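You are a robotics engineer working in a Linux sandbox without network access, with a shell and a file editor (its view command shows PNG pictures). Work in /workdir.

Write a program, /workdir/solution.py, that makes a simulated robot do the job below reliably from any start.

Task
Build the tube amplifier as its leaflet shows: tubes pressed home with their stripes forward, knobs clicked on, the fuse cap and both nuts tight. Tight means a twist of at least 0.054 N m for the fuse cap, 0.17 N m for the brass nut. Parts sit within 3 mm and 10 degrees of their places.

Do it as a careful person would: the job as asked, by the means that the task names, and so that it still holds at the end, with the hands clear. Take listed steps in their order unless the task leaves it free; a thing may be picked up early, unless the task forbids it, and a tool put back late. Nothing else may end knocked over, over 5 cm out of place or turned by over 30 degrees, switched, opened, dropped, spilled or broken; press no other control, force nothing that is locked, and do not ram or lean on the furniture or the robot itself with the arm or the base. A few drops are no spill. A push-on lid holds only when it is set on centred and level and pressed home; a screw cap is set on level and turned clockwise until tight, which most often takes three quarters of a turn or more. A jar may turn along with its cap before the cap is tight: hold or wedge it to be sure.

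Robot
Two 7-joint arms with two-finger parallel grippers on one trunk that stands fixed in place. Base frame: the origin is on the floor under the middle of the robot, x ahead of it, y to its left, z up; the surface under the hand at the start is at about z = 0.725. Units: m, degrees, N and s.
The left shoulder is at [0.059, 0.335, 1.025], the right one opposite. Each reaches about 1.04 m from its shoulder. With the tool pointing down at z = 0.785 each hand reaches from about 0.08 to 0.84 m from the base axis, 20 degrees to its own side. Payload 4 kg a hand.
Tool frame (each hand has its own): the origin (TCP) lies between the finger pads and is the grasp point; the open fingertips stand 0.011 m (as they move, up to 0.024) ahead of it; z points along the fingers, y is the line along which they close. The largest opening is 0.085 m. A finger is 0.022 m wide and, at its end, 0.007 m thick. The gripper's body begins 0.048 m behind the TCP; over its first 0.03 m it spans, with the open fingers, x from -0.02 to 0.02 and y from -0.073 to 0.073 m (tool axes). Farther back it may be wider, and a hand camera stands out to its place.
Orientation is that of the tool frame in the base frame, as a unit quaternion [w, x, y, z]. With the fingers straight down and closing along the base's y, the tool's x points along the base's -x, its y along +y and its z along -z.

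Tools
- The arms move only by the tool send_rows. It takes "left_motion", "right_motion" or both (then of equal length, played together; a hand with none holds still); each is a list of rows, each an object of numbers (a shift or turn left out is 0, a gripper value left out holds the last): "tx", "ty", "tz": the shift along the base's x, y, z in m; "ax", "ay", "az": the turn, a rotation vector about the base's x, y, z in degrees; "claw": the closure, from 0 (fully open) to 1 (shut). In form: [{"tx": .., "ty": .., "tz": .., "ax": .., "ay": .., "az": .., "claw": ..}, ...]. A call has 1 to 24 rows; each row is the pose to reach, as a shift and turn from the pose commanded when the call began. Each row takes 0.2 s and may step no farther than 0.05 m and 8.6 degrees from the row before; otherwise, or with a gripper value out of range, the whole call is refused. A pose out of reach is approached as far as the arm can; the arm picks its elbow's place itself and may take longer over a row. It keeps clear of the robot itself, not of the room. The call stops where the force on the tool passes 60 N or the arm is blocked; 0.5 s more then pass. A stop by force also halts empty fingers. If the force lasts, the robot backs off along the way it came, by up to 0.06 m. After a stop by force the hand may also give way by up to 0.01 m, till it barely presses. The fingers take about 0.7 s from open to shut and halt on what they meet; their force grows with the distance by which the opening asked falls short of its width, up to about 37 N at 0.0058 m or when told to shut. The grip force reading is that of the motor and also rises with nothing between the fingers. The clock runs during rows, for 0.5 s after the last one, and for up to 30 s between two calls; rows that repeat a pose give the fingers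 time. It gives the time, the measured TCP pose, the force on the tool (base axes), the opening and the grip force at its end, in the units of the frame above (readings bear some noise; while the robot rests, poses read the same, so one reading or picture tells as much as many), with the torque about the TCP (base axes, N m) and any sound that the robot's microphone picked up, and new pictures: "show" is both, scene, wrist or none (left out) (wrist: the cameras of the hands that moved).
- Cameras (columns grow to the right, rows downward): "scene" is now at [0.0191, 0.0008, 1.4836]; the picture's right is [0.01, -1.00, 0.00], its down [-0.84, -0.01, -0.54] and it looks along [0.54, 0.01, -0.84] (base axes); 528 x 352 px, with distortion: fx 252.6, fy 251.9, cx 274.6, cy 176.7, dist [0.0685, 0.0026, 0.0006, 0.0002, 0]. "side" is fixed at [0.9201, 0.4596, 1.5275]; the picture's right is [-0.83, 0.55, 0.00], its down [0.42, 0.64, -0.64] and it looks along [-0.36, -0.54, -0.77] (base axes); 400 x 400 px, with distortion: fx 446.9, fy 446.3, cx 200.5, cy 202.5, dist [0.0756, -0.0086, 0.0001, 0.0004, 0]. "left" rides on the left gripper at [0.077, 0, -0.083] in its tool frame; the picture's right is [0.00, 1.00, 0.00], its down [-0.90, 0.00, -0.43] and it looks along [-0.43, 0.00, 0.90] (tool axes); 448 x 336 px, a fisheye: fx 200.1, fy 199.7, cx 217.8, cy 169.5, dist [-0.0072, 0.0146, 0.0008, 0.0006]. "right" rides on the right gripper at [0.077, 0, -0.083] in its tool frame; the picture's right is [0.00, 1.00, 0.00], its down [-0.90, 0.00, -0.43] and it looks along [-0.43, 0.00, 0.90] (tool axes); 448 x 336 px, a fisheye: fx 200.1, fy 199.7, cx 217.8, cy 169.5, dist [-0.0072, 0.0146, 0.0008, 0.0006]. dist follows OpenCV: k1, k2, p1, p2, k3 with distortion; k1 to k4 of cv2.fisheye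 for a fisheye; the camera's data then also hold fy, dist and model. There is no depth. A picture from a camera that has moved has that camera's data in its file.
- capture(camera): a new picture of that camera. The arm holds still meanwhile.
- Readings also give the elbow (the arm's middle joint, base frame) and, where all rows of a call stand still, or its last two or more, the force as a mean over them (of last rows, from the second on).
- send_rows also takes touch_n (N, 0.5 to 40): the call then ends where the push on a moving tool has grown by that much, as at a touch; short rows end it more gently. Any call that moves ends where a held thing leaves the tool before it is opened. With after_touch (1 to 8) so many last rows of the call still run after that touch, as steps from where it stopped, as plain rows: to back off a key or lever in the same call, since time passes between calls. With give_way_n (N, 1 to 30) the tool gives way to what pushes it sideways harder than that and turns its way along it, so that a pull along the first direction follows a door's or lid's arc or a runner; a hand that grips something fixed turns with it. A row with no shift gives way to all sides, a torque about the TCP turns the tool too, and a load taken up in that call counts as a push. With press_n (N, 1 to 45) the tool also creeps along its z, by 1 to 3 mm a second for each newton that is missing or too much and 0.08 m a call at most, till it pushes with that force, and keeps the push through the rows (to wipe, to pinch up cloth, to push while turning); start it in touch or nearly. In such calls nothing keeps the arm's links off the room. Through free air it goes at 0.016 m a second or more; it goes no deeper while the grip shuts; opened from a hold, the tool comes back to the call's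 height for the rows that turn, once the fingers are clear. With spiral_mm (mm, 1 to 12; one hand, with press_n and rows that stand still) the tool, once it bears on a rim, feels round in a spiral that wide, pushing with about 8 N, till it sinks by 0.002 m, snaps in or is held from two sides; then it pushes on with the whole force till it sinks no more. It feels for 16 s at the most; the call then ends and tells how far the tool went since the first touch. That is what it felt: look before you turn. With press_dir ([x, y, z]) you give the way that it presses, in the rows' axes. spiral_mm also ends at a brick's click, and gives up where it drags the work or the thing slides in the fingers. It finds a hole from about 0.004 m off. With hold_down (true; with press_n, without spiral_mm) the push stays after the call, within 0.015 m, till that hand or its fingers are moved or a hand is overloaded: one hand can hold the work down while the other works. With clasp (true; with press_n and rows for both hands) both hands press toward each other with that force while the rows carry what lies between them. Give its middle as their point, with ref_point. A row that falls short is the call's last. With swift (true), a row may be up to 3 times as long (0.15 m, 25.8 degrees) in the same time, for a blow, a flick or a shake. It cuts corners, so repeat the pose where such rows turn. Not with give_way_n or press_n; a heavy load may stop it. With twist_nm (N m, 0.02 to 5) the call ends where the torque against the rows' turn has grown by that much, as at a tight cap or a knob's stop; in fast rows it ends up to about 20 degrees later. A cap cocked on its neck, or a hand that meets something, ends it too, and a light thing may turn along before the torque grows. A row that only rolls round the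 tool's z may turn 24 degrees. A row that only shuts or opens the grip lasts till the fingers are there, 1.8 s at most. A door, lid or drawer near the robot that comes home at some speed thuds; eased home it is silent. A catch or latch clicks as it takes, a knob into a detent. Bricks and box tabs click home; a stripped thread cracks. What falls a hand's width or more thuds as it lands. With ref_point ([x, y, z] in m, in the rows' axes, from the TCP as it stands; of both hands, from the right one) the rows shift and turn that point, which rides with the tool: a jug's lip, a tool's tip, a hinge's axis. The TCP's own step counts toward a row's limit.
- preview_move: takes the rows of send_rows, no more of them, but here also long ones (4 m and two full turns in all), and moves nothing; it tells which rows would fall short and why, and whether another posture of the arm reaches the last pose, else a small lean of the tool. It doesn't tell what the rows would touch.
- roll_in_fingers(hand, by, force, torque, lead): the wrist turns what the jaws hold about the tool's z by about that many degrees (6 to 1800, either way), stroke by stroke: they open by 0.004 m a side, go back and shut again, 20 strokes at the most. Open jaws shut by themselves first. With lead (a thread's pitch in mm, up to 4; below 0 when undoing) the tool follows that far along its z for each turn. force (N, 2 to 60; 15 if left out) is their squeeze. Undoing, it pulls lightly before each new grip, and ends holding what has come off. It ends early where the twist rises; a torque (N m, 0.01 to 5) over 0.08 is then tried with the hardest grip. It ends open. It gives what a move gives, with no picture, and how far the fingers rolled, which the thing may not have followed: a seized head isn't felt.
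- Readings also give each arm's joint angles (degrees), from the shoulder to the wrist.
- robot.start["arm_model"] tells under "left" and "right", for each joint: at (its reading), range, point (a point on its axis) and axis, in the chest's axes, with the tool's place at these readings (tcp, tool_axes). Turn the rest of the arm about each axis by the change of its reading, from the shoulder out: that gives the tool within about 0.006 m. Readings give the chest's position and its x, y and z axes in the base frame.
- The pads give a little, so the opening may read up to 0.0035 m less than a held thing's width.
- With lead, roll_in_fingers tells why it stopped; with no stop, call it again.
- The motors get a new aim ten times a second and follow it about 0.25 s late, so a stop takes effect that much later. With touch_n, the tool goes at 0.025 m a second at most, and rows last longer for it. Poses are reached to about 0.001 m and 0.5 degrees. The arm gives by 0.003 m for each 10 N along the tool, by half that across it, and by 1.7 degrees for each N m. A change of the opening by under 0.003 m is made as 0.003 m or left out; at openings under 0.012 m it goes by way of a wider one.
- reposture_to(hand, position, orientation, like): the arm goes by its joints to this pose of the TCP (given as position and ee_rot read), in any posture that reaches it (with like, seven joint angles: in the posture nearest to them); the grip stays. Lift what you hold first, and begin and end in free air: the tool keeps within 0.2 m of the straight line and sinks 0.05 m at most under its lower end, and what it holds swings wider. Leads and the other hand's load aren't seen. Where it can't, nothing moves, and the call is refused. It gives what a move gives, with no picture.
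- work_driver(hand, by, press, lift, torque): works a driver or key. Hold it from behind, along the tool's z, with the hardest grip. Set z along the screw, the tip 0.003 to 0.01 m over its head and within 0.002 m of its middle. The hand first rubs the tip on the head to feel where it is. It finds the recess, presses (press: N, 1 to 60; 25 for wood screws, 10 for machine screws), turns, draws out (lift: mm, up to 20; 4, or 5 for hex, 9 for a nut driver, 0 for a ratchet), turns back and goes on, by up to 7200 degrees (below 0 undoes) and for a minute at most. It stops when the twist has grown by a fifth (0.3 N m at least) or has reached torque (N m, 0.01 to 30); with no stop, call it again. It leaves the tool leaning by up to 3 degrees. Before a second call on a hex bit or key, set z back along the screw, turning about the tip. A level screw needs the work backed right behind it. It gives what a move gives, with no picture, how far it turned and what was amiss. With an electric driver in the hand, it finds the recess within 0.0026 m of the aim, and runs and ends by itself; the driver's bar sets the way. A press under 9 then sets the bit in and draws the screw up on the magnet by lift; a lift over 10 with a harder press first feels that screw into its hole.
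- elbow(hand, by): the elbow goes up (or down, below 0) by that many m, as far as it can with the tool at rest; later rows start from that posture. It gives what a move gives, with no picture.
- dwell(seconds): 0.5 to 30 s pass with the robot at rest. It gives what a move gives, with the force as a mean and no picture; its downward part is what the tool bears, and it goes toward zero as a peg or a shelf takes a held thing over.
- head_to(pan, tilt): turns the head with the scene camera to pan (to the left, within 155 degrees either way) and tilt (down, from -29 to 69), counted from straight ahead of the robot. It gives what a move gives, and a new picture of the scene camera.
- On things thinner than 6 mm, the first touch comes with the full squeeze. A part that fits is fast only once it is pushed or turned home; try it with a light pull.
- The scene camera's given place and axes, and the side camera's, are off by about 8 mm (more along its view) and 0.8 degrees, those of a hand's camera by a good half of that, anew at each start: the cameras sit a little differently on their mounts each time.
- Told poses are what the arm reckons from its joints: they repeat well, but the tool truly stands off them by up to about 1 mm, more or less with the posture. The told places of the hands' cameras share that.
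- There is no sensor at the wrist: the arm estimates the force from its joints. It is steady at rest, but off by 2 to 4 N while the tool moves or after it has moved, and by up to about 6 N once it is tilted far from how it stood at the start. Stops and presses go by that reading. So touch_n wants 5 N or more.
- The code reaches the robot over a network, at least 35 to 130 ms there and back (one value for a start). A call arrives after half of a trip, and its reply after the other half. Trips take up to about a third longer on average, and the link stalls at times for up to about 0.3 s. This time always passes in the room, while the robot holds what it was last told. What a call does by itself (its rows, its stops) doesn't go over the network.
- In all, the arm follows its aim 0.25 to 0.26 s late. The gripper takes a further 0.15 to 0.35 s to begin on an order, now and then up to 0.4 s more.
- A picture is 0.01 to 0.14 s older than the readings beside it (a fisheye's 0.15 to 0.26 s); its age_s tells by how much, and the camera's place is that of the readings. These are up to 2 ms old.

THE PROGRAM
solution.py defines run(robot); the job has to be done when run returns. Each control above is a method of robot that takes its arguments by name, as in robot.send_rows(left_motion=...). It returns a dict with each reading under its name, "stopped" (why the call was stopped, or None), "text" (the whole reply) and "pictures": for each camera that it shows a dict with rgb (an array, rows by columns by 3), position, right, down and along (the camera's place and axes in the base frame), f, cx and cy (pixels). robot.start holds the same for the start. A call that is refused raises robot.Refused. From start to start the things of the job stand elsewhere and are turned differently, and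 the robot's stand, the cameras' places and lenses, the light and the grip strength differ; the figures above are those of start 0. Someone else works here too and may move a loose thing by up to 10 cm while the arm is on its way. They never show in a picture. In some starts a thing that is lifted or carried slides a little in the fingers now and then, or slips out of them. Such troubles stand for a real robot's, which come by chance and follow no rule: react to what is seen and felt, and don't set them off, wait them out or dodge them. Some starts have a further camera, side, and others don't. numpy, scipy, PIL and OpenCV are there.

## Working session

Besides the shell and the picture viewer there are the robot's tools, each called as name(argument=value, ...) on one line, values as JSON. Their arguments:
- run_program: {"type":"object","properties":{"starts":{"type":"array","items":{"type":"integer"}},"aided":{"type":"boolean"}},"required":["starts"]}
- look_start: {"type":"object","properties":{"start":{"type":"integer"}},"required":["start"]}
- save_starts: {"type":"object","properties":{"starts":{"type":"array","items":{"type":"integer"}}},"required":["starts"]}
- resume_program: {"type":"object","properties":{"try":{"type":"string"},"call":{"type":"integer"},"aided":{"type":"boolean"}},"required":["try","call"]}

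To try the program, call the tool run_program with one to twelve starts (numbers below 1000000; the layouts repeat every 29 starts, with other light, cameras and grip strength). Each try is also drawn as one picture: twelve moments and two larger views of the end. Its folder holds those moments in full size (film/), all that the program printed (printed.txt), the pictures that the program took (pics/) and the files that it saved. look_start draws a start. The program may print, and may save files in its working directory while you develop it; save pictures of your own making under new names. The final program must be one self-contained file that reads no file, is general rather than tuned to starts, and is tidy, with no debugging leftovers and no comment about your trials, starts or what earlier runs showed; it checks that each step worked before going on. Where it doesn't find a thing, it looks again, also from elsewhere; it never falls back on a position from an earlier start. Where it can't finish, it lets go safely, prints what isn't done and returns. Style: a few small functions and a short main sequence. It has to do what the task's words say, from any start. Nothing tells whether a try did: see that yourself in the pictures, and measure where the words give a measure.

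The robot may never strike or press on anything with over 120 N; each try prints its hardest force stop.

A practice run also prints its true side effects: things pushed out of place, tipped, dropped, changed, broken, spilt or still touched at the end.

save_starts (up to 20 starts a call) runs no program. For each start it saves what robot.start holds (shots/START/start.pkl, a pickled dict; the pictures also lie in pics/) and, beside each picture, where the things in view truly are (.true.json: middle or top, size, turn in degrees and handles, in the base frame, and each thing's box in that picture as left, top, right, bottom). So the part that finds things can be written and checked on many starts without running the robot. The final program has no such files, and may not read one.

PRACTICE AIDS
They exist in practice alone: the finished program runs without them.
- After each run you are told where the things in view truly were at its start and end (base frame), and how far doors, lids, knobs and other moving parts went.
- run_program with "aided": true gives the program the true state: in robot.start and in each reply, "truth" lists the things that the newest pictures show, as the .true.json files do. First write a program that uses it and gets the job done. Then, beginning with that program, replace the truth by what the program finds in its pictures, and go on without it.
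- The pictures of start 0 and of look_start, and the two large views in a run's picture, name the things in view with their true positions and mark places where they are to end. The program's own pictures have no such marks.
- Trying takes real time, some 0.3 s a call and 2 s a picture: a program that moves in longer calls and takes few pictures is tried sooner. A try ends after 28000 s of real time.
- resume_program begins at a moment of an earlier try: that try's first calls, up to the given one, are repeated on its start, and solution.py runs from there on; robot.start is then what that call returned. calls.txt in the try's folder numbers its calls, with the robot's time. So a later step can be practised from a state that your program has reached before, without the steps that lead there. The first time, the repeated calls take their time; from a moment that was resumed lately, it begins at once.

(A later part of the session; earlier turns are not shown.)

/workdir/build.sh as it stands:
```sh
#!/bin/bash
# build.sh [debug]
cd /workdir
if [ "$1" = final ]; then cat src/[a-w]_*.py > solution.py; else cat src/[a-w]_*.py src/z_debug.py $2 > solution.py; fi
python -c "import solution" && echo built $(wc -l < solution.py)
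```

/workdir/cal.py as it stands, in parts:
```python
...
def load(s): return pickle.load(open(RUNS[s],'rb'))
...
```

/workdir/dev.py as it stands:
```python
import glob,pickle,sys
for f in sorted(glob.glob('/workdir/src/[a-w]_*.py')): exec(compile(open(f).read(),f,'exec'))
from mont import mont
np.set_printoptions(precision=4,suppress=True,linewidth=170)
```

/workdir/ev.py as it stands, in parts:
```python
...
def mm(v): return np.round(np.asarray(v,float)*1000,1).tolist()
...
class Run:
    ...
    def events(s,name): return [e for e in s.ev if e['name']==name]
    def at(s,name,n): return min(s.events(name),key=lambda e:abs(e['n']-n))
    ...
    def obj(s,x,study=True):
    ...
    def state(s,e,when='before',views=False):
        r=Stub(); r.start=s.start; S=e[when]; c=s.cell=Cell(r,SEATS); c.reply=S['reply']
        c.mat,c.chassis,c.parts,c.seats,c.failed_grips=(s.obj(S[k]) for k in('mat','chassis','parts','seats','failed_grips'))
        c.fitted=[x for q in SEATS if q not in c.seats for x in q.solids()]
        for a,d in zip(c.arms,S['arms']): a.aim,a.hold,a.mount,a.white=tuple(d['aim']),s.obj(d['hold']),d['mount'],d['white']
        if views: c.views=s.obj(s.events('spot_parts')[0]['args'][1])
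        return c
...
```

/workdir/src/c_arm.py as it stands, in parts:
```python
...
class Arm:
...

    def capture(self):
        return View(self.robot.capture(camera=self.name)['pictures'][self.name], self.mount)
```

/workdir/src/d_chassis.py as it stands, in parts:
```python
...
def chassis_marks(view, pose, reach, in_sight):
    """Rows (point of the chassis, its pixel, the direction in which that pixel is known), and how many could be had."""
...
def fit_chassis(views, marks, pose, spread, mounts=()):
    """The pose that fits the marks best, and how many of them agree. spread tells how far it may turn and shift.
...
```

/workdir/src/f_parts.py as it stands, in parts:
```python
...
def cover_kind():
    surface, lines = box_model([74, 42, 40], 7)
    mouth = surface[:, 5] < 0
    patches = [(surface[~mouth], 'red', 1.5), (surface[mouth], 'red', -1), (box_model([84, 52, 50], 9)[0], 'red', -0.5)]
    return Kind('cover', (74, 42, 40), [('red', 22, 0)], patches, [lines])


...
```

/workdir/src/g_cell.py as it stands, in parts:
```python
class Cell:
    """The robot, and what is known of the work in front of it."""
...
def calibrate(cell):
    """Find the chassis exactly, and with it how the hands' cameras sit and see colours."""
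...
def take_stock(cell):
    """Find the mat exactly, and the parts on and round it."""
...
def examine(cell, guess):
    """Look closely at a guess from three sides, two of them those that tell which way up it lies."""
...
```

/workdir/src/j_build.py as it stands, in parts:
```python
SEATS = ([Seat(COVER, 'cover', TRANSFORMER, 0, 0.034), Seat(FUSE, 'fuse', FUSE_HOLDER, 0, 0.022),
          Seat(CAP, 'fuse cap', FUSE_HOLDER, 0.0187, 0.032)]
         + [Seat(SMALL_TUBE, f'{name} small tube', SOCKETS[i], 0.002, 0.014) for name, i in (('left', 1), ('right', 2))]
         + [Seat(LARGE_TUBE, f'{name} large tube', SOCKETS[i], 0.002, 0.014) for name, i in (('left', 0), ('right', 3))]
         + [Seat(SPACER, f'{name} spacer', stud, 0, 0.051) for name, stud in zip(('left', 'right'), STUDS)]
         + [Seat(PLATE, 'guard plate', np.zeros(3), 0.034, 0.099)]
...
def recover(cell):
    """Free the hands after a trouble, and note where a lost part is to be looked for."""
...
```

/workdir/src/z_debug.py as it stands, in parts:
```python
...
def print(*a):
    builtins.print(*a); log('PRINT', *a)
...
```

run_program(starts=[0], aided=true)

```text
start 0: the program ran to its end; ended at 54 s after 40 calls; force stops 0; side effects: none; picture: runs/020_start0/film.png
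truly, at the start (base frame, m): amplifier chassis middle [0.614, -0.002, 0.778], turned -90.0 degrees; transformer cover middle [0.55, 0.204, 0.755], turned 84.0 degrees; fuse middle [0.762, -0.243, 0.751], turned -90.0 degrees; guard plate middle [0.754, -0.003, 0.749], turned -90.0 degrees; spacer middle [0.565, -0.244, 0.752], turned 119.0 degrees; spacer middle [0.52, -0.214, 0.752], turned -91.0 degrees; large tube middle [0.766, 0.24, 0.787], turned -90.0 degrees; large tube middle [0.765, 0.176, 0.787], turned -90.0 degrees; small tube middle [0.623, 0.24, 0.752], turned 172.0 degrees; small tube middle [0.62, 0.178, 0.752], turned 177.0 degrees; brass nut middle [0.721, -0.22, 0.741], turned -43.0 degrees; brass nut middle [0.804, -0.261, 0.737], turned 131.0 degrees; amplifier knob middle [0.595, -0.186, 0.743], turned -125.0 degrees; amplifier knob middle [0.508, -0.089, 0.739], turned 14.0 degrees; amplifier knob middle [0.71, -0.264, 0.743], turned -21.0 degrees; fuse cap middle [0.613, -0.254, 0.745], turned 76.0 degrees
truly, at the end (base frame, m): amplifier chassis middle [0.614, -0.002, 0.778], turned -90.0 degrees; transformer cover middle [0.55, 0.204, 0.755], turned 84.0 degrees; fuse middle [0.762, -0.243, 0.751], turned -90.0 degrees; guard plate middle [0.754, -0.003, 0.749], turned -90.0 degrees; spacer middle [0.565, -0.244, 0.752], turned 119.0 degrees; spacer middle [0.52, -0.214, 0.752], turned -91.0 degrees; large tube middle [0.766, 0.24, 0.787], turned -90.0 degrees; large tube middle [0.765, 0.176, 0.787], turned -90.0 degrees; small tube middle [0.623, 0.24, 0.752], turned 172.0 degrees; small tube middle [0.62, 0.178, 0.752], turned 177.0 degrees; brass nut middle [0.721, -0.22, 0.741], turned -43.0 degrees; brass nut middle [0.804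, -0.261, 0.737], turned 131.0 degrees; amplifier knob middle [0.595, -0.186, 0.743], turned -125.0 degrees; amplifier knob middle [0.508, -0.089, 0.739], turned 14.0 degrees; amplifier knob middle [0.71, -0.264, 0.743], turned -21.0 degrees; fuse cap middle [0.613, -0.254, 0.745], turned 76.0 degrees
[0.   0.   0.13] 0 pix [[1.04, 0.19], [0.48, -0.16]] told [-0.1, 0.0, 0.0] reading [-0.2, 0.3, -0.6] [0.5, -0.3, -1.3]
[0.   0.13 0.  ] 0 pix [[0.13, -0.44], [-0.03, -0.42]] told [-0.1, 0.0, 0.0] reading [0.1, 0.1, 0.0] [0.9, 1.1, 0.1]
[0.   0.   0.13] 1 pix [[0.1, -0.07], [-0.03, 0.07]] told [0.0, 0.0, -0.2] reading [0.0, 0.0, -0.1] [0.3, -0.2, 0.2]
[0.   0.13 0.  ] 1 pix [[0.09, -0.07], [-0.02, -0.07]] told [0.0, -0.2, -0.3] reading [0.1, 0.0, 0.0] [-0.2, 0.1, -0.3]
[0.   0.13 0.  ] 2 pix [[0.59, -0.39], [0.72, -0.29]] told [-0.1, -0.1, -0.3] reading [-0.1, 0.1, -0.5] [0.5, -0.3, -0.4]
roll 0 pix [[0.09, 0.51], [-0.04, 0.25]] told [-0.1, 0.0, 0.1] reading [-0.1, -0.2, -0.1]
roll 1 pix [[0.13, -0.01], [-0.05, 0.03]] told [0.0, 0.1, -0.1] reading [0.0, 0.1, 0.0]
t: 54.3
left_position: [0.5929, 0.0009, 0.8778]
left_ee_rot: [-0.004, -0.607, 0.794, -0.004]
left_contact_force: [-0.3, 0.9, 0.3]
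left_mean force: [-0.29, 0.8, 0.33]
left_torque: [-0.19, -0.02, 0.01]
left_width: 0.085
left_grip_force: 0.0
left_joint angles: [22.6, 53.0, -21.3, 57.2, 17.2, 72.2, 64.1]
left_elbow: [0.3709, 0.2069, 1.2799]
right_position: [0.3396, -0.3299, 0.9904]
right_ee_rot: [-0.001, 0.865, 0.501, 0.0]
right_contact_force: [0.2, -1.2, -0.2]
right_mean force: [0.23, -1.15, -0.2]
right_torque: [0.25, 0.14, -0.14]
right_width: 0.085
right_grip_force: 0.0
right_joint angles: [-7.6, 0.4, -7.3, 117.3, 0.0, 62.4, 60.4]
right_elbow: [0.0619, -0.336, 1.446]
chest position: [-0.0001, -0.0, 1.0246]
chest axes: [[1.0, 0.0, 0.0], [0.0, 1.0, 0.0], [0.0, 0.0, 1.0]]
head pan, tilt: [-0.1, 49.9]
t 54 calls 40 real 51 cpu 4
```

```bash
cd /workdir; cat > t2.py <<'E'
from ev import *
c=pickle.load(open('cal.pkl','rb')); print({k:v for k,v in c.items() if str(k).endswith('start0') or k==0})
r=Run(19,0); e=r.events('place_chassis')[0]; cell=r.state(e,'after'); vs=r.obj(e['args'][1])
print(cell.chassis[0],[a.mount for a in cell.arms])
e2=r.events('calibrate')[0]; cell=r.state(e2,'after'); print(cell.chassis[0])
for v in vs:
    v.mount=cell.arms[v.id[1]=='right'].mount
    m,n=chassis_marks(v,cell.chassis,0.0025,cell.in_sight)
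    pose,ok=fit_chassis([v],[m],cell.chassis,[1e-4,1e-4,0.01,0.01,0.01,0.01])
    print(v.id,len(m),n,ok,mm(pose[0]-cell.chassis[0]),v.told_at.round(2),v.told_axes[:,2].round(2))
e=r.events('track_chassis')[0]; v=r.obj(e['args'][1]); 
m,n=chassis_marks(v,cell.chassis,0.0025,cell.in_sight); pose,ok=fit_chassis([v],[m],cell.chassis,[1e-4,1e-4,0.01,0.01,0.01,0.01]); print(v.id,len(m),n,ok,mm(pose[0]-cell.chassis[0]),v.told_at.round(2))
E
python t2.py
```

```text
{0: {'pose': (array([ 0.6074, -0.0022,  0.7717]), array([[-0.0055,  1.    , -0.0049],
       [-1.    , -0.0055,  0.0022],
       [ 0.0021,  0.0049,  1.    ]])), 'mounts': {'left': array([-0.0066,  0.0098,  0.0007,  0.0007,  0.0022, -0.0045]), 'right': array([-0.0021,  0.0005, -0.0036,  0.0018, -0.0017,  0.0018])}, 'off': array([[ 0.0002,  0.0024, -0.0006,  0.0009,  0.0001,  0.0003],
       [-0.0019, -0.    ,  0.0019, -0.    ,  0.0009,  0.0005],
       [ 0.0019, -0.001 ,  0.0003, -0.0005, -0.0008, -0.0001],
       [ 0.0004, -0.0012, -0.0007, -0.0004, -0.0004, -0.0003],
       [-0.0007,  0.    , -0.001 ,  0.    ,  0.0003, -0.0004],
       [ 0.0004, -0.0009, -0.0007, -0.0005, -0.0006,  0.0009],
       [-0.001 ,  0.0002,  0.0011,  0.0002,  0.0007,  0.0002],
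       [-0.0003,  0.0002, -0.0001, -0.0001,  0.0002, -0.    ],
       [ 0.0002, -0.0002, -0.0001,  0.0002, -0.    , -0.0004],
       [ 0.0006,  0.0007, -0.0002,  0.0003, -0.0003, -0.0006]]), 'res': [array([-0.1404, -0.1147, -0.163 , -0.0615,  0.1677,  0.4387, -0.2114,  0.6231,  0.5508, -0.0242,  0.4439, -0.1799,  0.6072,  0.027 , -0.1151,  0.1644, -0.0852,  0.1403,
       -0.1172, -0.1086, -0.1986,  0.0327,  0.0486, -0.0214, -0.0222, -0.0229,  0.0983,  0.0348, -0.0068,  0.0116, -0.0704, -0.0513, -0.1868, -0.2508, -0.3098,  0.2082,
        0.133 ,  0.1533,  0.0875, -0.0055, -0.088 ,  0.0472, -0.0364, -0.0185, -0.1179, -0.1549, -0.2257, -0.0993, -0.054 , -0.057 , -0.1356, -0.0628, -0.0654,  0.0077,
        0.0051]), array([-0.5391, -0.4491, -0.5448,  0.3447,  0.09  , -0.2142,  0.0864,  0.3427,  0.1076,  0.2189,  0.2448,  0.2108,  0.3801,  0.4248, -0.5028, -0.2165, -0.0684, -0.6176,
        0.1452, -0.0583, -0.2031, -0.1171, -0.0907, -0.0774, -0.2292, -0.0496, -0.0281,  0.1543,  0.169 ,  0.2647, -0.1795, -0.1123, -0.1251, -0.0584, -0.2938, -0.1267,
       -0.1424, -0.0753,  0.0095, -0.2152, -0.0311,  0.0386,  0.1179,  0.1025,  0.1356,  0.0616, -0.0152, -0.077 , -0.0555, -0.0341, -0.0131, -0.0882, -0.1603, -0.3209]), array([-0.0328, -0.5464, -0.6221, -0.0845, -0.6109,  0.0086,  0.096 , -0.0836,  0.1205, -0.0904,  0.374 ,  0.3586, -0.023 ,  0.796 ,  0.2043, -0.1703,  0.0429,  0.2224,
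       -0.4105, -0.0076, -0.0342, -0.2817, -0.1034, -0.1088, -0.0149,  0.075 ,  0.1469, -0.1439, -0.0874, -0.0305, -0.0391,  0.0778,  0.0677,  0.1844,  0.1725,  0.0009,
       -0.1096, -0.0049, -0.0106, -0.0133, -0.0181, -0.0203,  0.1617,  0.0642,  0.0596,  0.076 ,  0.0726,  0.0691,  0.0392,  0.12  ,  0.03  ,  0.1073,  0.0213,  0.0948,
        0.0133]), array([ 0.0431, -0.2858,  0.145 , -0.1784, -0.0164, -0.574 , -0.0086, -0.5395, -0.5002,  0.2759, -0.6598,  0.35  , -1.0533,  0.0368,  0.4259,  0.132 ,  0.1856,  0.0085,
        0.4545, -0.1103,  0.2428, -0.2091,  0.0226,  0.0214, -0.0613,  0.0187,  0.0984,  0.0149,  0.0941,  0.0914, -0.0377, -0.0311, -0.007 ,  0.0008,  0.0084, -0.0651,
        0.1204,  0.1331,  0.1459,  0.0718,  0.0827,  0.1035,  0.1129,  0.1295,  0.0424,  0.1428, -0.0834, -0.0864, -0.0893, -0.0053, -0.0069, -0.0085, -0.0099, -0.0113,
       -0.0127,  0.0777]), array([ 0.2094, -0.1427,  0.184 ,  0.0863,  0.1661, -0.0689,  0.1251, -0.153 , -0.5764,  0.019 , -0.344 , -0.1238, -0.1278, -0.1543,  0.2175,  0.6603,  0.4451,  0.3183,
       -0.0489,  0.4844,  0.1309,  0.2269,  0.1239, -0.1055, -0.1142, -0.2362,  0.208 , -0.0282,  0.076 ,  0.1773,  0.1005, -0.0538,  0.1695, -0.0949, -0.0305, -0.023 ,
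        0.2003,  0.0454,  0.2069,  0.211 ,  0.214 ,  0.2161,  0.0184,  0.1194,  0.0314,  0.1199, -0.0374,  0.0436, -0.1507, -0.1598, -0.1683,  0.164 ,  0.0594, -0.0386,
        0.207 ,  0.0286,  0.0196,  0.0111]), array([-0.2056,  0.2164,  0.1419,  0.0092,  0.0628, -0.2013,  0.1855, -0.1569, -0.1895, -0.2395, -0.0077, -0.3653,  0.1434, -0.0548, -0.1392, -0.4946, -0.1397, -0.3954,
       -0.0269, -0.0765, -0.0535, -0.1062, -0.2096, -0.2051, -0.1998, -0.194 , -0.5668, -0.0846, -0.1698, -0.1624, -0.0236,  0.0519, -0.0084, -0.0011,  0.0234,  0.0889,
       -0.0206, -0.0167, -0.0126, -0.1263, -0.241 , -0.2225, -0.212 , -0.1903, -0.1796, -0.1692,  0.0208,  0.0145,  0.0842,  0.1084,  0.0999,  0.1617,  0.1519, -0.1261,
        0.1984,  0.1235]), array([ 0.2852,  0.1046,  0.0152,  0.002 ,  0.0632,  0.1712,  0.0664, -0.015 ,  0.0025,  0.1019, -0.0785, -0.0021, -0.254 , -0.3045,  0.0737,  0.1408,  0.4195,  0.1957,
       -0.0167,  0.1527, -0.2857, -0.0542,  0.0863,  0.0952,  0.0213, -0.1366, -0.2081,  0.133 ,  0.0583, -0.0153, -0.156 ,  0.001 ,  0.0786, -0.0927, -0.1009,  0.0599,
       -0.1114, -0.0343,  0.0437,  0.0306,  0.0168, -0.0127, -0.0279,  0.0428,  0.1275,  0.0946,  0.0785, -0.0297,  0.1764,  0.0866,  0.0917, -0.0834,  0.0239, -0.074 ,
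       -0.1692,  0.0345,  0.0376,  0.0405]), array([-0.0734,  0.0201, -0.111 ,  0.0042,  0.0881,  0.1944,  0.1159, -0.0816,  0.1029,  0.2835, -0.2834, -0.0276, -0.3581, -0.0942, -0.119 ,  0.1878, -0.023 ,  0.1741,
       -0.2669,  0.026 , -0.3726,  0.1382, -0.046 , -0.0442,  0.0241,  0.0259,  0.0285, -0.0347,  0.0319,  0.0334, -0.0046, -0.0008,  0.003 ,  0.0068,  0.0123, -0.0703,
       -0.0919, -0.1854, -0.1913, -0.1021, -0.1041,  0.0006, -0.1073, -0.1064, -0.105 , -0.1031,  0.1963,  0.2779,  0.1194,  0.1127,  0.1102,  0.1072,  0.1038,  0.1001,
        0.096 , -0.0017]), array([ 0.0749, -0.0969,  0.0515, -0.0049, -0.0339,  0.064 ,  0.084 , -0.0526,  0.0479,  0.2796, -0.0136,  0.0338, -0.1483,  0.3261,  0.0965, -0.0078,  0.2941, -0.1421,
        0.2227, -0.0754, -0.0259,  0.0923, -0.0329, -0.0343,  0.1266,  0.0426,  0.1229,  0.2014, -0.0836, -0.0826, -0.1654,  0.0046,  0.0075,  0.0096,  0.0954,  0.0964,
        0.1035,  0.0134,  0.0161,  0.0216,  0.0243,  0.0293, -0.0693, -0.0624, -0.0587, -0.0549,  0.1386,  0.14  ,  0.1411,  0.1383,  0.1358,  0.1329,  0.1295,  0.0275,
        0.0254,  0.1179]), array([ 0.1001, -0.0359,  0.248 , -0.0696, -0.0577, -0.0286, -0.0916,  0.032 , -0.1029, -0.1304, -0.004 ,  0.1357,  0.4076,  0.4043,  0.2805, -0.0331, -0.0678,  0.126 ,
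       -0.0937, -0.1297, -0.2945, -0.2512,  0.1092, -0.0985,  0.0622,  0.1181,  0.1217, -0.0354,  0.2319, -0.0823,  0.0349,  0.0421,  0.0493,  0.0564,  0.1858,  0.1921,
        0.08  ,  0.0859,  0.0642, -0.0107,  0.0739,  0.0848,  0.0905,  0.001 ,  0.0035,  0.0088,  0.1228,  0.0144,  0.149 , -0.0085, -0.0609,  0.0349,  0.0287,  0.131 ,
        0.0153,  0.0081,  0.1136])], 'sd': array([0.0009, 0.0012, 0.0036, 0.0002, 0.0002, 0.0006, 0.0013, 0.0015, 0.0036, 0.0004, 0.0003, 0.0006, 0.0012, 0.0014, 0.0036, 0.0003, 0.0003, 0.0006]), 'marks': [array([[ -0.064 ,   0.    ,   0.014 , 266.4017, 193.6512,   1.5   ,   0.    ],
       [ -0.064 ,   0.    ,   0.014 , 266.4017, 193.6512,   0.    ,   1.5   ],
       [ -0.022 ,   0.    ,   0.014 , 235.5984, 177.3645,   1.5   ,   0.    ],
       [ -0.022 ,   0.    ,   0.014 , 235.5984, 177.3645,   0.    ,   1.5   ],
       [  0.022 ,   0.    ,   0.014 , 198.7707, 157.7674,   1.5   ,   0.    ],
       [  0.022 ,   0.    ,   0.014 , 198.7707, 157.7674,   0.    ,   1.5   ],
       [  0.064 ,   0.    ,   0.014 , 162.3309, 138.3796,   1.5   ,   0.    ],
       [  0.064 ,   0.    ,   0.014 , 162.3309, 138.3796,   0.    ,   1.5   ],
       [ -0.06  ,  -0.047 ,   0.    , 284.2754, 154.235 ,   1.5   ,   0.    ],
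       [ -0.06  ,  -0.047 ,   0.    , 284.2754, 154.235 ,   0.    ,   1.5   ],
       [  0.    ,  -0.047 ,   0.    , 240.1742, 126.7057,   1.5   ,   0.    ],
       [  0.    ,  -0.047 ,   0.    , 240.1742, 126.7057,   0.    ,   1.5   ],
       [  0.06  ,  -0.047 ,   0.    , 188.923 ,  97.696 ,   1.5   ,   0.    ],
       [  0.06  ,  -0.047 ,   0.    , 188.923 ,  97.696 ,   0.    ,   1.5   ],
       [ -0.064 ,  -0.0218,   0.    , 274.6268, 173.0499,   1.    ,   0.    ],
       [ -0.064 ,  -0.0218,   0.    , 274.6268, 173.0499,   0.    ,   1.    ],
       [ -0.022 ,  -0.0218,   0.    , 245.0597, 155.9017,   1.    ,   0.    ],
       [ -0.022 ,  -0.0218,   0.    , 245.0597, 155.9017,   0.    ,   1.    ],
       [  0.022 ,  -0.0218,   0.    , 209.9522, 136.4608,   1.    ,   0.    ],
       [  0.022 ,  -0.0218,   0.    , 209.9522, 136.4608,   0.    ,   1.    ],
       [  0.064 ,  -0.0218,   0.    , 174.5948, 117.2551,   1.    ,   0.    ],
       [  0.064 ,  -0.0218,   0.    , 174.5948, 117.2551,   0.    ,   1.    ],
       [ -0.1292,  -0.06  ,  -0.0006, 329.3353, 171.8878,   0.4779,   0.3628],
       [ -0.1292,  -0.0433,  -0.0006, 321.5942, 182.0588,   0.4712,   0.3714],
       [ -0.1292,  -0.0267,  -0.0006, 313.6983, 191.8718,   0.4645,   0.3798],
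       [ -0.1292,  -0.01  ,  -0.0006, 305.8039, 201.337 ,   0.4578,   0.3878],
       [ -0.1292,   0.0517,  -0.0006, 277.3666, 232.5806,   0.4341,   0.4142],
       [ -0.1292,   0.07  ,  -0.0006, 269.6047, 240.7184,   0.4274,   0.4211],
       [  0.1292,  -0.06  ,  -0.0006, 137.4395,  57.2848,  -0.5378,  -0.2661],
       [  0.1292,  -0.0433,  -0.0006, 130.5342,  71.7012,  -0.5453,  -0.2503],
       [  0.1292,  -0.0267,  -0.0006, 124.0426,  85.9104,  -0.5522,  -0.2346],
       [  0.1292,  -0.01  ,  -0.0006, 118.2964,  99.9025,  -0.5585,  -0.2194],
       [  0.1292,   0.0333,  -0.0006, 105.8352, 133.8927,  -0.5718,  -0.1819],
       [  0.1292,   0.0517,  -0.0006, 101.6651, 147.0212,  -0.5762,  -0.1674],
       [  0.1292,   0.07  ,  -0.0006,  98.0812, 159.3294,  -0.58  ,  -0.1537],
       [ -0.12  ,  -0.0695,  -0.001 , 329.4373, 163.7661,   0.3722,  -0.4706],
       [ -0.1   ,  -0.0695,  -0.001 , 319.5792, 155.8671,   0.3655,  -0.4758],
       [ -0.08  ,  -0.0695,  -0.001 , 308.5359, 147.5121,   0.3577,  -0.4817],
       [ -0.04  ,  -0.0695,  -0.001 , 283.0319, 129.0252,   0.3401,  -0.4943],
       [ -0.02  ,  -0.0695,  -0.001 , 268.5596, 119.0357,   0.3301,  -0.501 ],
       [  0.02  ,  -0.0695,  -0.001 , 236.4355,  98.585 ,   0.3079,  -0.515 ],
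       [  0.04  ,  -0.0695,  -0.001 , 219.107 ,  88.6962,   0.2959,  -0.522 ],
       [  0.08  ,  -0.0695,  -0.001 , 184.0579,  69.6103,   0.2713,  -0.5352],
       [  0.1   ,  -0.0695,  -0.001 , 166.7894,  61.0749,   0.2591,  -0.5412],
       [  0.12  ,  -0.0695,  -0.001 , 150.1937,  53.1102,   0.2473,  -0.5467],
       [ -0.12  ,   0.0795,  -0.0008, 261.0483, 243.6711,  -0.2109,   0.5617],
       [ -0.105 ,   0.0795,  -0.0008, 252.9612, 240.711 ,  -0.215 ,   0.5602],
       [ -0.09  ,   0.0795,  -0.0008, 244.7191, 237.2671,  -0.2197,   0.5583],
       [  0.02  ,   0.0795,  -0.0008, 172.8046, 205.9081,  -0.2573,   0.542 ],
       [  0.0367,   0.0795,  -0.0008, 160.9544, 200.1901,  -0.2635,   0.5391],
       [  0.0533,   0.0795,  -0.0008, 149.0603, 194.422 ,  -0.2697,   0.536 ],
       [  0.07  ,   0.0795,  -0.0008, 137.3797, 188.3085,  -0.2759,   0.5328],
       [  0.0867,   0.0795,  -0.0008, 125.8524, 182.2463,  -0.282 ,   0.5296],
       [  0.1033,   0.0795,  -0.0008, 114.654 , 176.0497,  -0.2879,   0.5264],
       [  0.12  ,   0.0795,  -0.0008, 103.7748, 170.0111,  -0.2937,   0.5232]]), array([[ -0.064 ,   0.    ,   0.014 , 221.8352, 227.4316,   1.5   ,   0.    ],
       [ -0.064 ,   0.    ,   0.014 , 221.8352, 227.4316,   0.    ,   1.5   ],
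       [ -0.022 ,   0.    ,   0.014 , 222.2975, 186.4145,   1.5   ,   0.    ],
       [ -0.022 ,   0.    ,   0.014 , 222.2975, 186.4145,   0.    ,   1.5   ],
       [  0.022 ,   0.    ,   0.014 , 222.2365, 142.7474,   1.5   ,   0.    ],
       [  0.022 ,   0.    ,   0.014 , 222.2365, 142.7474,   0.    ,   1.5   ],
       [  0.064 ,   0.    ,   0.014 , 222.4436, 102.5118,   1.5   ,   0.    ],
       [  0.064 ,   0.    ,   0.014 , 222.4436, 102.5118,   0.    ,   1.5   ],
       [ -0.06  ,  -0.047 ,   0.    , 263.2491, 219.1285,   1.5   ,   0.    ],
       [ -0.06  ,  -0.047 ,   0.    , 263.2491, 219.1285,   0.    ,   1.5   ],
       [  0.    ,  -0.047 ,   0.    , 264.6461, 165.1436,   1.5   ,   0.    ],
       [  0.    ,  -0.047 ,   0.    , 264.6461, 165.1436,   0.    ,   1.5   ],
       [  0.06  ,  -0.047 ,   0.    , 263.7533, 111.4776,   1.5   ,   0.    ],
       [  0.06  ,  -0.047 ,   0.    , 263.7533, 111.4776,   0.    ,   1.5   ],
       [ -0.064 ,  -0.0218,   0.    , 241.3806, 223.5186,   1.    ,   0.    ],
       [ -0.064 ,  -0.0218,   0.    , 241.3806, 223.5186,   0.    ,   1.    ],
       [ -0.022 ,  -0.0218,   0.    , 241.8334, 186.1262,   1.    ,   0.    ],
       [ -0.022 ,  -0.0218,   0.    , 241.8334, 186.1262,   0.    ,   1.    ],
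       [  0.022 ,  -0.0218,   0.    , 241.9172, 144.6641,   1.    ,   0.    ],
       [  0.022 ,  -0.0218,   0.    , 241.9172, 144.6641,   0.    ,   1.    ],
       [  0.064 ,  -0.0218,   0.    , 241.9351, 107.4255,   1.    ,   0.    ],
       [  0.064 ,  -0.0218,   0.    , 241.9351, 107.4255,   0.    ,   1.    ],
       [ -0.1292,  -0.06  ,  -0.0006, 269.466 , 272.3701,   0.0514,   0.5978],
       [ -0.1292,  -0.0433,  -0.0006, 256.1521, 273.3493,   0.0382,   0.5988],
       [ -0.1292,  -0.0267,  -0.0006, 242.4559, 274.3244,   0.0247,   0.5995],
       [ -0.1292,  -0.01  ,  -0.0006, 228.538 , 274.44  ,   0.0108,   0.5999],
       [ -0.1292,   0.015 ,  -0.0006, 207.4254, 274.4228,  -0.0101,   0.5999],
       [ -0.1292,   0.0333,  -0.0006, 191.9956, 273.6664,  -0.0254,   0.5995],
       [ -0.1292,   0.0517,  -0.0006, 176.8127, 272.8111,  -0.0405,   0.5986],
       [ -0.1292,   0.07  ,  -0.0006, 162.0141, 271.4709,  -0.0551,   0.5975],
       [  0.1292,   0.015 ,  -0.0006, 209.7919,  56.6406,   0.0003,  -0.6   ],
       [  0.1292,   0.0333,  -0.0006, 194.5239,  56.9479,  -0.0157,  -0.5998],
       [  0.1292,   0.0517,  -0.0006, 179.4854,  57.5184,  -0.0315,  -0.5992],
       [  0.1292,   0.07  ,  -0.0006, 164.8036,  58.592 ,  -0.0469,  -0.5982],
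       [ -0.12  ,  -0.0695,  -0.001 , 278.2278, 265.7932,   0.5959,   0.0704],
       [ -0.1   ,  -0.0695,  -0.001 , 279.523 , 251.2603,   0.597 ,   0.0603],
       [ -0.08  ,  -0.0695,  -0.001 , 280.9683, 235.74  ,   0.5979,   0.0499],
       [ -0.04  ,  -0.0695,  -0.001 , 283.0031, 202.2718,   0.5994,   0.0276],
       [ -0.02  ,  -0.0695,  -0.001 , 283.495 , 184.682 ,   0.5998,   0.016 ],
       [  0.02  ,  -0.0695,  -0.001 , 284.115 , 149.0557,   0.6   ,  -0.0074],
       [  0.04  ,  -0.0695,  -0.001 , 283.4195, 131.5523,   0.5997,  -0.0189],
       [  0.08  ,  -0.0695,  -0.001 , 281.643 ,  98.4172,   0.5986,  -0.0407],
       [  0.1   ,  -0.0695,  -0.001 , 280.3298,  83.1049,   0.5979,  -0.0507],
       [  0.12  ,  -0.0695,  -0.001 , 279.0122,  68.7806,   0.597 ,  -0.0602],
       [ -0.12  ,   0.0795,  -0.0008, 154.3533, 265.3687,  -0.5969,   0.0606],
       [ -0.105 ,   0.0795,  -0.0008, 153.1627, 254.432 ,  -0.5976,   0.0533],
       [ -0.09  ,   0.0795,  -0.0008, 152.0637, 242.9387,  -0.5983,   0.0456],
       [  0.02  ,   0.0795,  -0.0008, 149.7325, 147.4816,  -0.5997,  -0.0193],
       [  0.0367,   0.0795,  -0.0008, 150.3434, 132.7593,  -0.5993,  -0.0293],
       [  0.0533,   0.0795,  -0.0008, 151.1768, 118.41  ,  -0.5987,  -0.0391],
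       [  0.07  ,   0.0795,  -0.0008, 152.2058, 104.5572,  -0.598 ,  -0.0486],
       [  0.0867,   0.0795,  -0.0008, 153.2376,  91.3077,  -0.5972,  -0.0579],
       [  0.1033,   0.0795,  -0.0008, 154.4053,  78.719 ,  -0.5963,  -0.0668],
< truncated lines 148-421 >
... 0.0795,  -0.0008, 283.5494, 203.7423,   0.5993,   0.0293],
       [  0.0533,   0.0795,  -0.0008, 282.8581, 218.5444,   0.5987,   0.0393],
       [  0.07  ,   0.0795,  -0.0008, 281.9607, 232.8161,   0.598 ,   0.049 ],
       [  0.0867,   0.0795,  -0.0008, 280.3922, 246.4874,   0.5972,   0.058 ],
       [  0.1033,   0.0795,  -0.0008, 279.0272, 259.4369,   0.5963,   0.0668],
       [  0.12  ,   0.0795,  -0.0008, 277.5642, 271.643 ,   0.5953,   0.0751]]), array([[ -0.064 ,   0.    ,   0.014 , 182.8858, 120.1376,   1.5   ,   0.    ],
       [ -0.064 ,   0.    ,   0.014 , 182.8858, 120.1376,   0.    ,   1.5   ],
       [ -0.022 ,   0.    ,   0.014 , 200.3589, 150.4759,   1.5   ,   0.    ],
       [ -0.022 ,   0.    ,   0.014 , 200.3589, 150.4759,   0.    ,   1.5   ],
       [  0.022 ,   0.    ,   0.014 , 221.3463, 186.7467,   1.5   ,   0.    ],
       [  0.022 ,   0.    ,   0.014 , 221.3463, 186.7467,   0.    ,   1.5   ],
       [  0.064 ,   0.    ,   0.014 , 242.8712, 223.7119,   1.5   ,   0.    ],
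       [  0.064 ,   0.    ,   0.014 , 242.8712, 223.7119,   0.    ,   1.5   ],
       [ -0.06  ,  -0.047 ,   0.    , 150.7491, 147.2384,   1.5   ,   0.    ],
       [ -0.06  ,  -0.047 ,   0.    , 150.7491, 147.2384,   0.    ,   1.5   ],
       [  0.    ,  -0.047 ,   0.    , 172.9456, 192.5854,   1.5   ,   0.    ],
       [  0.    ,  -0.047 ,   0.    , 172.9456, 192.5854,   0.    ,   1.5   ],
       [  0.06  ,  -0.047 ,   0.    , 200.0497, 242.4126,   1.5   ,   0.    ],
       [  0.06  ,  -0.047 ,   0.    , 200.0497, 242.4126,   0.    ,   1.5   ],
       [ -0.064 ,  -0.0218,   0.    , 168.4164, 134.2494,   1.    ,   0.    ],
       [ -0.064 ,  -0.0218,   0.    , 168.4164, 134.2494,   0.    ,   1.    ],
       [ -0.022 ,  -0.0218,   0.    , 183.9743, 164.0467,   1.    ,   0.    ],
       [ -0.022 ,  -0.0218,   0.    , 183.9743, 164.0467,   0.    ,   1.    ],
       [  0.022 ,  -0.0218,   0.    , 203.3668, 199.1672,   1.    ,   0.    ],
       [  0.022 ,  -0.0218,   0.    , 203.3668, 199.1672,   0.    ,   1.    ],
       [  0.064 ,  -0.0218,   0.    , 223.3863, 233.8764,   1.    ,   0.    ],
       [  0.064 ,  -0.0218,   0.    , 223.3863, 233.8764,   0.    ,   1.    ],
       [ -0.1292,  -0.06  ,  -0.0006, 124.3116, 110.9917,  -0.3023,  -0.5183],
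       [ -0.1292,  -0.0433,  -0.0006, 135.0974, 104.8541,  -0.2924,  -0.5239],
       [ -0.1292,  -0.0267,  -0.0006, 146.1506,  98.9661,  -0.2823,  -0.5294],
       [ -0.1292,  -0.01  ,  -0.0006, 157.3019,  93.1721,  -0.2721,  -0.5347],
       [ -0.1292,   0.015 ,  -0.0006, 174.1101,  84.9404,  -0.2568,  -0.5423],
       [ -0.1292,   0.0333,  -0.0006, 186.2919,  79.2202,  -0.2456,  -0.5474],
       [ -0.1292,   0.0517,  -0.0006, 198.4082,  74.0612,  -0.2347,  -0.5522],
       [ -0.1292,   0.07  ,  -0.0006, 210.1807,  69.2074,  -0.2239,  -0.5567],
       [  0.1292,  -0.06  ,  -0.0006, 221.8056, 301.5017,   0.2673,   0.5372],
       [  0.1292,  -0.0433,  -0.0006, 235.581 , 294.4328,   0.2823,   0.5294],
       [  0.1292,  -0.0267,  -0.0006, 249.3397, 286.8747,   0.2972,   0.5212],
       [  0.1292,  -0.01  ,  -0.0006, 262.9248, 278.9015,   0.3119,   0.5126],
       [  0.1292,   0.015 ,  -0.0006, 282.6475, 266.37  ,   0.3332,   0.499 ],
       [  0.1292,   0.07  ,  -0.0006, 321.5592, 238.1637,   0.3752,   0.4682],
       [ -0.12  ,  -0.0695,  -0.001 , 120.2642, 119.8703,  -0.5643,   0.2039],
       [ -0.1   ,  -0.0695,  -0.001 , 124.3721, 131.4438,  -0.5613,   0.2119],
       [ -0.08  ,  -0.0695,  -0.001 , 129.1768, 143.8994,  -0.5579,   0.2208],
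       [ -0.04  ,  -0.0695,  -0.001 , 140.8608, 171.5862,  -0.5496,   0.2406],
       [ -0.02  ,  -0.0695,  -0.001 , 147.6716, 186.7775,  -0.5448,   0.2513],
       [  0.02  ,  -0.0695,  -0.001 , 163.495 , 218.9488,  -0.5338,   0.274 ],
       [  0.04  ,  -0.0695,  -0.001 , 172.0622, 235.6298,  -0.5277,   0.2856],
       [  0.08  ,  -0.0695,  -0.001 , 190.6775, 268.3608,  -0.5145,   0.3087],
       [  0.1   ,  -0.0695,  -0.001 , 200.247 , 283.9624,  -0.5077,   0.3198],
       [  0.12  ,  -0.0695,  -0.001 , 209.7749, 298.7764,  -0.5009,   0.3304],
       [ -0.12  ,   0.0795,  -0.0008, 219.3633,  71.0606,   0.4643,  -0.38  ],
       [ -0.105 ,   0.0795,  -0.0008, 224.7923,  77.9723,   0.4678,  -0.3757],
       [ -0.09  ,   0.0795,  -0.0008, 230.8778,  85.1986,   0.4711,  -0.3715],
       [  0.02  ,   0.0795,  -0.0008, 280.0858, 153.4746,   0.5009,  -0.3303],
       [  0.0367,   0.0795,  -0.0008, 287.9392, 165.6001,   0.5057,  -0.3229],
       [  0.0533,   0.0795,  -0.0008, 295.6741, 177.9357,   0.5104,  -0.3154],
       [  0.07  ,   0.0795,  -0.0008, 303.2085, 190.3558,   0.515 ,  -0.3078],
       [  0.0867,   0.0795,  -0.0008, 310.4701, 202.7339,   0.5195,  -0.3002],
       [  0.1033,   0.0795,  -0.0008, 317.3999, 214.9511,   0.5238,  -0.2927],
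       [  0.12  ,   0.0795,  -0.0008, 324.0786, 226.8028,   0.5279,  -0.2852]]), array([[ -0.064 ,   0.    ,   0.014 , 162.553 , 206.5492,   1.5   ,   0.    ],
       [ -0.064 ,   0.    ,   0.014 , 162.553 , 206.5492,   0.    ,   1.5   ],
       [ -0.022 ,   0.    ,   0.014 , 198.467 , 186.3677,   1.5   ,   0.    ],
       [ -0.022 ,   0.    ,   0.014 , 198.467 , 186.3677,   0.    ,   1.5   ],
       [  0.022 ,   0.    ,   0.014 , 238.1566, 163.9076,   1.5   ,   0.    ],
       [  0.022 ,   0.    ,   0.014 , 238.1566, 163.9076,   0.    ,   1.5   ],
       [  0.064 ,   0.    ,   0.014 , 274.2813, 143.325 ,   1.5   ,   0.    ],
       [  0.064 ,   0.    ,   0.014 , 274.2813, 143.325 ,   0.    ,   1.5   ],
       [ -0.06  ,  -0.047 ,   0.    , 191.4725, 239.0065,   1.5   ,   0.    ],
       [ -0.06  ,  -0.047 ,   0.    , 191.4725, 239.0065,   0.    ,   1.5   ],
       [  0.    ,  -0.047 ,   0.    , 240.2116, 213.2122,   1.5   ,   0.    ],
       [  0.    ,  -0.047 ,   0.    , 240.2116, 213.2122,   0.    ,   1.5   ],
       [  0.06  ,  -0.047 ,   0.    , 288.1123, 184.6598,   1.5   ,   0.    ],
       [  0.06  ,  -0.047 ,   0.    , 288.1123, 184.6598,   0.    ,   1.5   ],
       [ -0.064 ,  -0.0218,   0.    , 176.2923, 221.4519,   1.    ,   0.    ],
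       [ -0.064 ,  -0.0218,   0.    , 176.2923, 221.4519,   0.    ,   1.    ],
       [ -0.022 ,  -0.0218,   0.    , 209.9029, 203.2894,   1.    ,   0.    ],
       [ -0.022 ,  -0.0218,   0.    , 209.9029, 203.2894,   0.    ,   1.    ],
       [  0.022 ,  -0.0218,   0.    , 246.7301, 182.4865,   1.    ,   0.    ],
       [  0.022 ,  -0.0218,   0.    , 246.7301, 182.4865,   0.    ,   1.    ],
       [  0.064 ,  -0.0218,   0.    , 280.4868, 162.6262,   1.    ,   0.    ],
       [  0.064 ,  -0.0218,   0.    , 280.4868, 162.6262,   0.    ,   1.    ],
       [ -0.1292,  -0.06  ,  -0.0006, 148.8391, 271.0256,  -0.4887,   0.3481],
       [ -0.1292,  -0.0433,  -0.0006, 141.1087, 259.8608,  -0.4969,   0.3363],
       [ -0.1292,   0.015 ,  -0.0006, 115.4416, 217.4599,  -0.5243,   0.2917],
       [ -0.1292,   0.0333,  -0.0006, 107.9088, 203.7106,  -0.5322,   0.2771],
       [ -0.1292,   0.0517,  -0.0006, 101.098 , 189.8304,  -0.5395,   0.2625],
       [ -0.1292,   0.07  ,  -0.0006,  94.8217, 176.115 ,  -0.5463,   0.2481],
       [  0.1292,  -0.06  ,  -0.0006, 338.415 , 164.2619,   0.5482,  -0.244 ],
       [  0.1292,  -0.0433,  -0.0006, 332.7172, 151.8135,   0.5422,  -0.257 ],
       [  0.1292,  -0.0267,  -0.0006, 326.6797, 139.0998,   0.5358,  -0.2701],
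       [  0.1292,  -0.01  ,  -0.0006, 319.8582, 126.5379,   0.5289,  -0.2833],
       [  0.1292,   0.015 ,  -0.0006, 309.2923, 107.6005,   0.518 ,  -0.3029],
       [  0.1292,   0.0333,  -0.0006, 301.1327,  94.028 ,   0.5095,  -0.3169],
       [  0.1292,   0.0517,  -0.0006, 292.6134,  80.9504,   0.5008,  -0.3305],
       [  0.1292,   0.07  ,  -0.0006, 284.0997,  68.3706,   0.492 ,  -0.3435],
       [ -0.12  ,  -0.0695,  -0.001 , 159.082 , 274.278 ,   0.2325,   0.5531],
       [ -0.1   ,  -0.0695,  -0.001 , 172.6938, 268.607 ,   0.2417,   0.5492],
       [ -0.08  ,  -0.0695,  -0.001 , 187.0465, 262.1497,   0.2516,   0.5447],
       [ -0.04  ,  -0.0695,  -0.001 , 217.7995, 247.2456,   0.2727,   0.5345],
       [ -0.02  ,  -0.0695,  -0.001 , 233.8343, 238.8782,   0.2835,   0.5288],
       [  0.02  ,  -0.0695,  -0.001 , 265.9872, 220.8083,   0.3053,   0.5165],
       [  0.04  ,  -0.0695,  -0.001 , 281.6496, 211.5498,   0.3159,   0.5101],
       [  0.08  ,  -0.0695,  -0.001 , 310.7092, 192.7915,   0.3358,   0.4973],
       [  0.1   ,  -0.0695,  -0.001 , 323.8987, 183.726 ,   0.3448,   0.491 ],
       [  0.12  ,  -0.0695,  -0.001 , 336.1015, 175.0135,   0.3533,   0.485 ],
       [ -0.12  ,   0.0795,  -0.0008,  96.7852, 165.8622,  -0.3564,  -0.4827],
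       [ -0.105 ,   0.0795,  -0.0008, 105.6614, 159.4063,  -0.3502,  -0.4872],
       [ -0.09  ,   0.0795,  -0.0008, 115.1065, 152.7238,  -0.3437,  -0.4918],
       [  0.02  ,   0.0795,  -0.0008, 198.2335, 101.4102,  -0.2868,  -0.527 ],
       [  0.0367,   0.0795,  -0.0008, 211.7459,  94.2262,  -0.2776,  -0.5319],
       [  0.0533,   0.0795,  -0.0008, 225.0726,  87.4332,  -0.2684,  -0.5366],
       [  0.07  ,   0.0795,  -0.0008, 238.0758,  81.0785,  -0.2595,  -0.541 ],
       [  0.0867,   0.0795,  -0.0008, 250.5478,  75.0516,  -0.2507,  -0.5451],
       [  0.1033,   0.0795,  -0.0008, 262.5893,  69.6383,  -0.2423,  -0.5489],
       [  0.12  ,   0.0795,  -0.0008, 274.1423,  64.8223,  -0.2344,  -0.5523]]), array([[ -0.064 ,   0.    ,   0.014 , 220.0766, 225.0377,   1.5   ,   0.    ],
       [ -0.064 ,   0.    ,   0.014 , 220.0766, 225.0377,   0.    ,   1.5   ],
       [ -0.022 ,   0.    ,   0.014 , 220.6617, 195.5656,   1.5   ,   0.    ],
       [ -0.022 ,   0.    ,   0.014 , 220.6617, 195.5656,   0.    ,   1.5   ],
       [  0.022 ,   0.    ,   0.014 , 221.6719, 157.32  ,   1.5   ,   0.    ],
       [  0.022 ,   0.    ,   0.014 , 221.6719, 157.32  ,   0.    ,   1.5   ],
       [  0.064 ,   0.    ,   0.014 , 222.4906, 114.5079,   1.5   ,   0.    ],
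       [  0.064 ,   0.    ,   0.014 , 222.4906, 114.5079,   0.    ,   1.5   ],
       [ -0.06  ,  -0.047 ,   0.    , 257.639 , 214.8628,   1.5   ,   0.    ],
       [ -0.06  ,  -0.047 ,   0.    , 257.639 , 214.8628,   0.    ,   1.5   ],
       [  0.    ,  -0.047 ,   0.    , 263.4547, 171.5936,   1.5   ,   0.    ],
       [  0.    ,  -0.047 ,   0.    , 263.4547, 171.5936,   0.    ,   1.5   ],
       [  0.06  ,  -0.047 ,   0.    , 268.4843, 117.5418,   1.5   ,   0.    ],
       [  0.06  ,  -0.047 ,   0.    , 268.4843, 117.5418,   0.    ,   1.5   ],
       [ -0.064 ,  -0.0218,   0.    , 237.1474, 217.6594,   1.    ,   0.    ],
       [ -0.064 ,  -0.0218,   0.    , 237.1474, 217.6594,   0.    ,   1.    ],
       [ -0.022 ,  -0.0218,   0.    , 239.7957, 188.7956,   1.    ,   0.    ],
       [ -0.022 ,  -0.0218,   0.    , 239.7957, 188.7956,   0.    ,   1.    ],
       [  0.022 ,  -0.0218,   0.    , 242.2605, 152.7259,   1.    ,   0.    ],
       [  0.022 ,  -0.0218,   0.    , 242.2605, 152.7259,   0.    ,   1.    ],
       [  0.064 ,  -0.0218,   0.    , 244.5309, 113.02  ,   1.    ,   0.    ],
       [  0.064 ,  -0.0218,   0.    , 244.5309, 113.02  ,   0.    ,   1.    ],
       [ -0.1292,  -0.06  ,  -0.0006, 260.4773, 250.3816,   0.0329,   0.5991],
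       [ -0.1292,  -0.0433,  -0.0006, 249.2625, 251.2557,   0.0241,   0.5995],
       [ -0.1292,  -0.0267,  -0.0006, 237.9499, 251.3492,   0.015 ,   0.5998],
       [ -0.1292,  -0.01  ,  -0.0006, 226.4545, 251.4484,   0.0058,   0.6   ],
       [ -0.1292,   0.015 ,  -0.0006, 209.0872, 251.3987,  -0.0081,   0.5999],
       [ -0.1292,   0.0333,  -0.0006, 196.4212, 251.3751,  -0.0182,   0.5997],
       [ -0.1292,   0.0517,  -0.0006, 183.8288, 250.4328,  -0.0282,   0.5993],
       [ -0.1292,   0.07  ,  -0.0006, 171.6275, 250.2733,  -0.0382,   0.5988],
       [  0.1292,  -0.06  ,  -0.0006, 285.3103,  51.3301,   0.0816,  -0.5944],
       [  0.1292,  -0.0433,  -0.0006, 268.8566,  49.3014,   0.0629,  -0.5967],
       [  0.1292,  -0.0267,  -0.0006, 251.7158,  47.7408,   0.0435,  -0.5984],
       [  0.1292,  -0.01  ,  -0.0006, 234.0853,  46.7182,   0.0236,  -0.5995],
       [  0.1292,   0.015 ,  -0.0006, 207.2442,  46.4862,  -0.0067,  -0.6   ],
       [  0.1292,   0.0333,  -0.0006, 187.7074,  47.0249,  -0.0288,  -0.5993],
       [  0.1292,   0.0517,  -0.0006, 168.6638,  48.0478,  -0.0503,  -0.5979],
       [  0.1292,   0.07  ,  -0.0006, 150.3907,  49.8693,  -0.071 ,  -0.5958],
       [ -0.12  ,  -0.0695,  -0.001 , 267.1499, 245.7829,   0.583 ,   0.1419],
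       [ -0.1   ,  -0.0695,  -0.001 , 269.6025, 236.0594,   0.5844,   0.1359],
       [ -0.08  ,  -0.0695,  -0.001 , 271.8897, 225.3557,   0.586 ,   0.1287],
       [ -0.04  ,  -0.0695,  -0.001 , 276.993 , 200.6089,   0.5893,   0.1129],
       [ -0.02  ,  -0.0695,  -0.001 , 279.6039, 186.448 ,   0.5909,   0.1038],
       [  0.02  ,  -0.0695,  -0.001 , 284.8479, 154.5199,   0.5941,   0.0836],
       [  0.04  ,  -0.0695,  -0.001 , 287.173 , 136.9136,   0.5956,   0.0723],
       [  0.08  ,  -0.0695,  -0.001 , 291.0015,  99.3661,   0.5981,   0.0481],
       [  0.1   ,  -0.0695,  -0.001 , 292.1906,  79.9737,   0.599 ,   0.0354],
       [  0.12  ,  -0.0695,  -0.001 , 293.3372,  60.6595,   0.5996,   0.0229],
       [ -0.12  ,   0.0795,  -0.0008, 164.3705, 245.2995,  -0.5846,   0.1353],
       [ -0.105 ,   0.0795,  -0.0008, 162.4593, 238.0497,  -0.5855,   0.131 ],
       [  0.02  ,   0.0795,  -0.0008, 147.8012, 153.5484,  -0.5953,   0.0748],
       [  0.0367,   0.0795,  -0.0008, 146.2666, 138.8549,  -0.5965,   0.0649],
       [  0.0533,   0.0795,  -0.0008, 144.7491, 123.5311,  -0.5975,   0.0546],
       [  0.07  ,   0.0795,  -0.0008, 143.643 , 107.7064,  -0.5984,   0.0439],
       [  0.0867,   0.0795,  -0.0008, 142.4411,  91.591 ,  -0.5991,   0.0331],
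       [  0.1033,   0.0795,  -0.0008, 141.711 ,  75.3361,  -0.5996,   0.0221],
       [  0.12  ,   0.0795,  -0.0008, 141.4702,  59.121 ,  -0.5999,   0.011 ]])], 'T': {'name': 'amplifier chassis', 'centre': [0.614, -0.002, 0.778], 'size': [0.274, 0.152, 0.086], 'yaw': -90.0, 'tilt': 0, 'foot_top_z': [0.735, 0.821]}}}
[ 0.6077 -0.0019  0.7699] [array([-0.0061,  0.0111,  0.0011,  0.0003,  0.0015, -0.0026]), array([-0.0014,  0.0006, -0.0061,  0.0014, -0.0017,  0.0035])]
[ 0.6077 -0.0019  0.7703]
(6, 'left') 47 50 47 [-0.6, -1.3, 0.5] [ 0.55 -0.07  0.96] [ 0.36  0.21 -0.91]
(8, 'left') 47 51 47 [0.7, 0.9, -0.0] [ 0.54 -0.03  0.98] [ 0.06  0.2  -0.98]
(13, 'left') 48 50 48 [-0.7, -0.0, -0.9] [0.57 0.06 0.97] [ 0.13 -0.23 -0.97]
(18, 'left') 48 50 48 [0.7, -0.6, -0.1] [0.62 0.07 0.98] [-0.19 -0.06 -0.98]
(21, 'left') 43 46 43 [-0.4, 0.0, -0.2] [0.64 0.1  0.96] [ 0.   -0.42 -0.91]
(24, 'right') 48 49 48 [0.6, -0.5, 0.8] [0.5  0.02 0.96] [ 0.37 -0.21 -0.91]
(26, 'right') 40 43 40 [-0.0, 0.9, 0.6] [0.65 0.06 0.98] [ 0.   -0.21 -0.98]
(30, 'right') 48 52 48 [0.2, 0.0, -0.2] [ 0.57 -0.04  0.97] [ 0.13  0.22 -0.97]
(35, 'right') 42 43 42 [0.3, 0.7, -0.3] [0.66 0.05 0.98] [-0.2   0.05 -0.98]
(37, 'right') 48 50 48 [-0.6, -0.0, -0.7] [ 0.58 -0.08  0.96] [-0.11  0.41 -0.91]
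(141, 'left') 22 47 22 [-0.2, 0.9, -2.9] [0.66 0.1  0.94]
```

```bash
cd /workdir; python - <<'E'
s=open('src/c_arm.py').read()
s=s.replace("""    def capture(self):
""","""    def capture(self):
        self.cell.reply = self.robot.dwell(seconds=0.5)
""")
open('src/c_arm.py','w').write(s)
s=open('src/f_parts.py').read()
s=s.replace("patches = [(surface[~mouth], 'red', 1.5), (surface[mouth], 'red', -1), (box_model","patches = [(surface[~mouth], 'red', 1.5), (surface[mouth], 'red', 0.5), (box_model")
open('src/f_parts.py','w').write(s)
E
cat > src/x_all.py <<'E'

def _run(robot):
    cell = Cell(robot, SEATS); calibrate(cell)
    for _ in range(3):
        try: take_stock(cell); break
        except Trouble as e: print(e); recover(cell)
    for guess in sorted(cell.parts, key=lambda p: p.at[1]):
        if guess in cell.parts and (guess.merit > 0.55):
            try: examine(cell, guess)
            except Trouble as e: print(e); recover(cell)
E
./build.sh debug src/x_all.py
```

```text
built 1905
```

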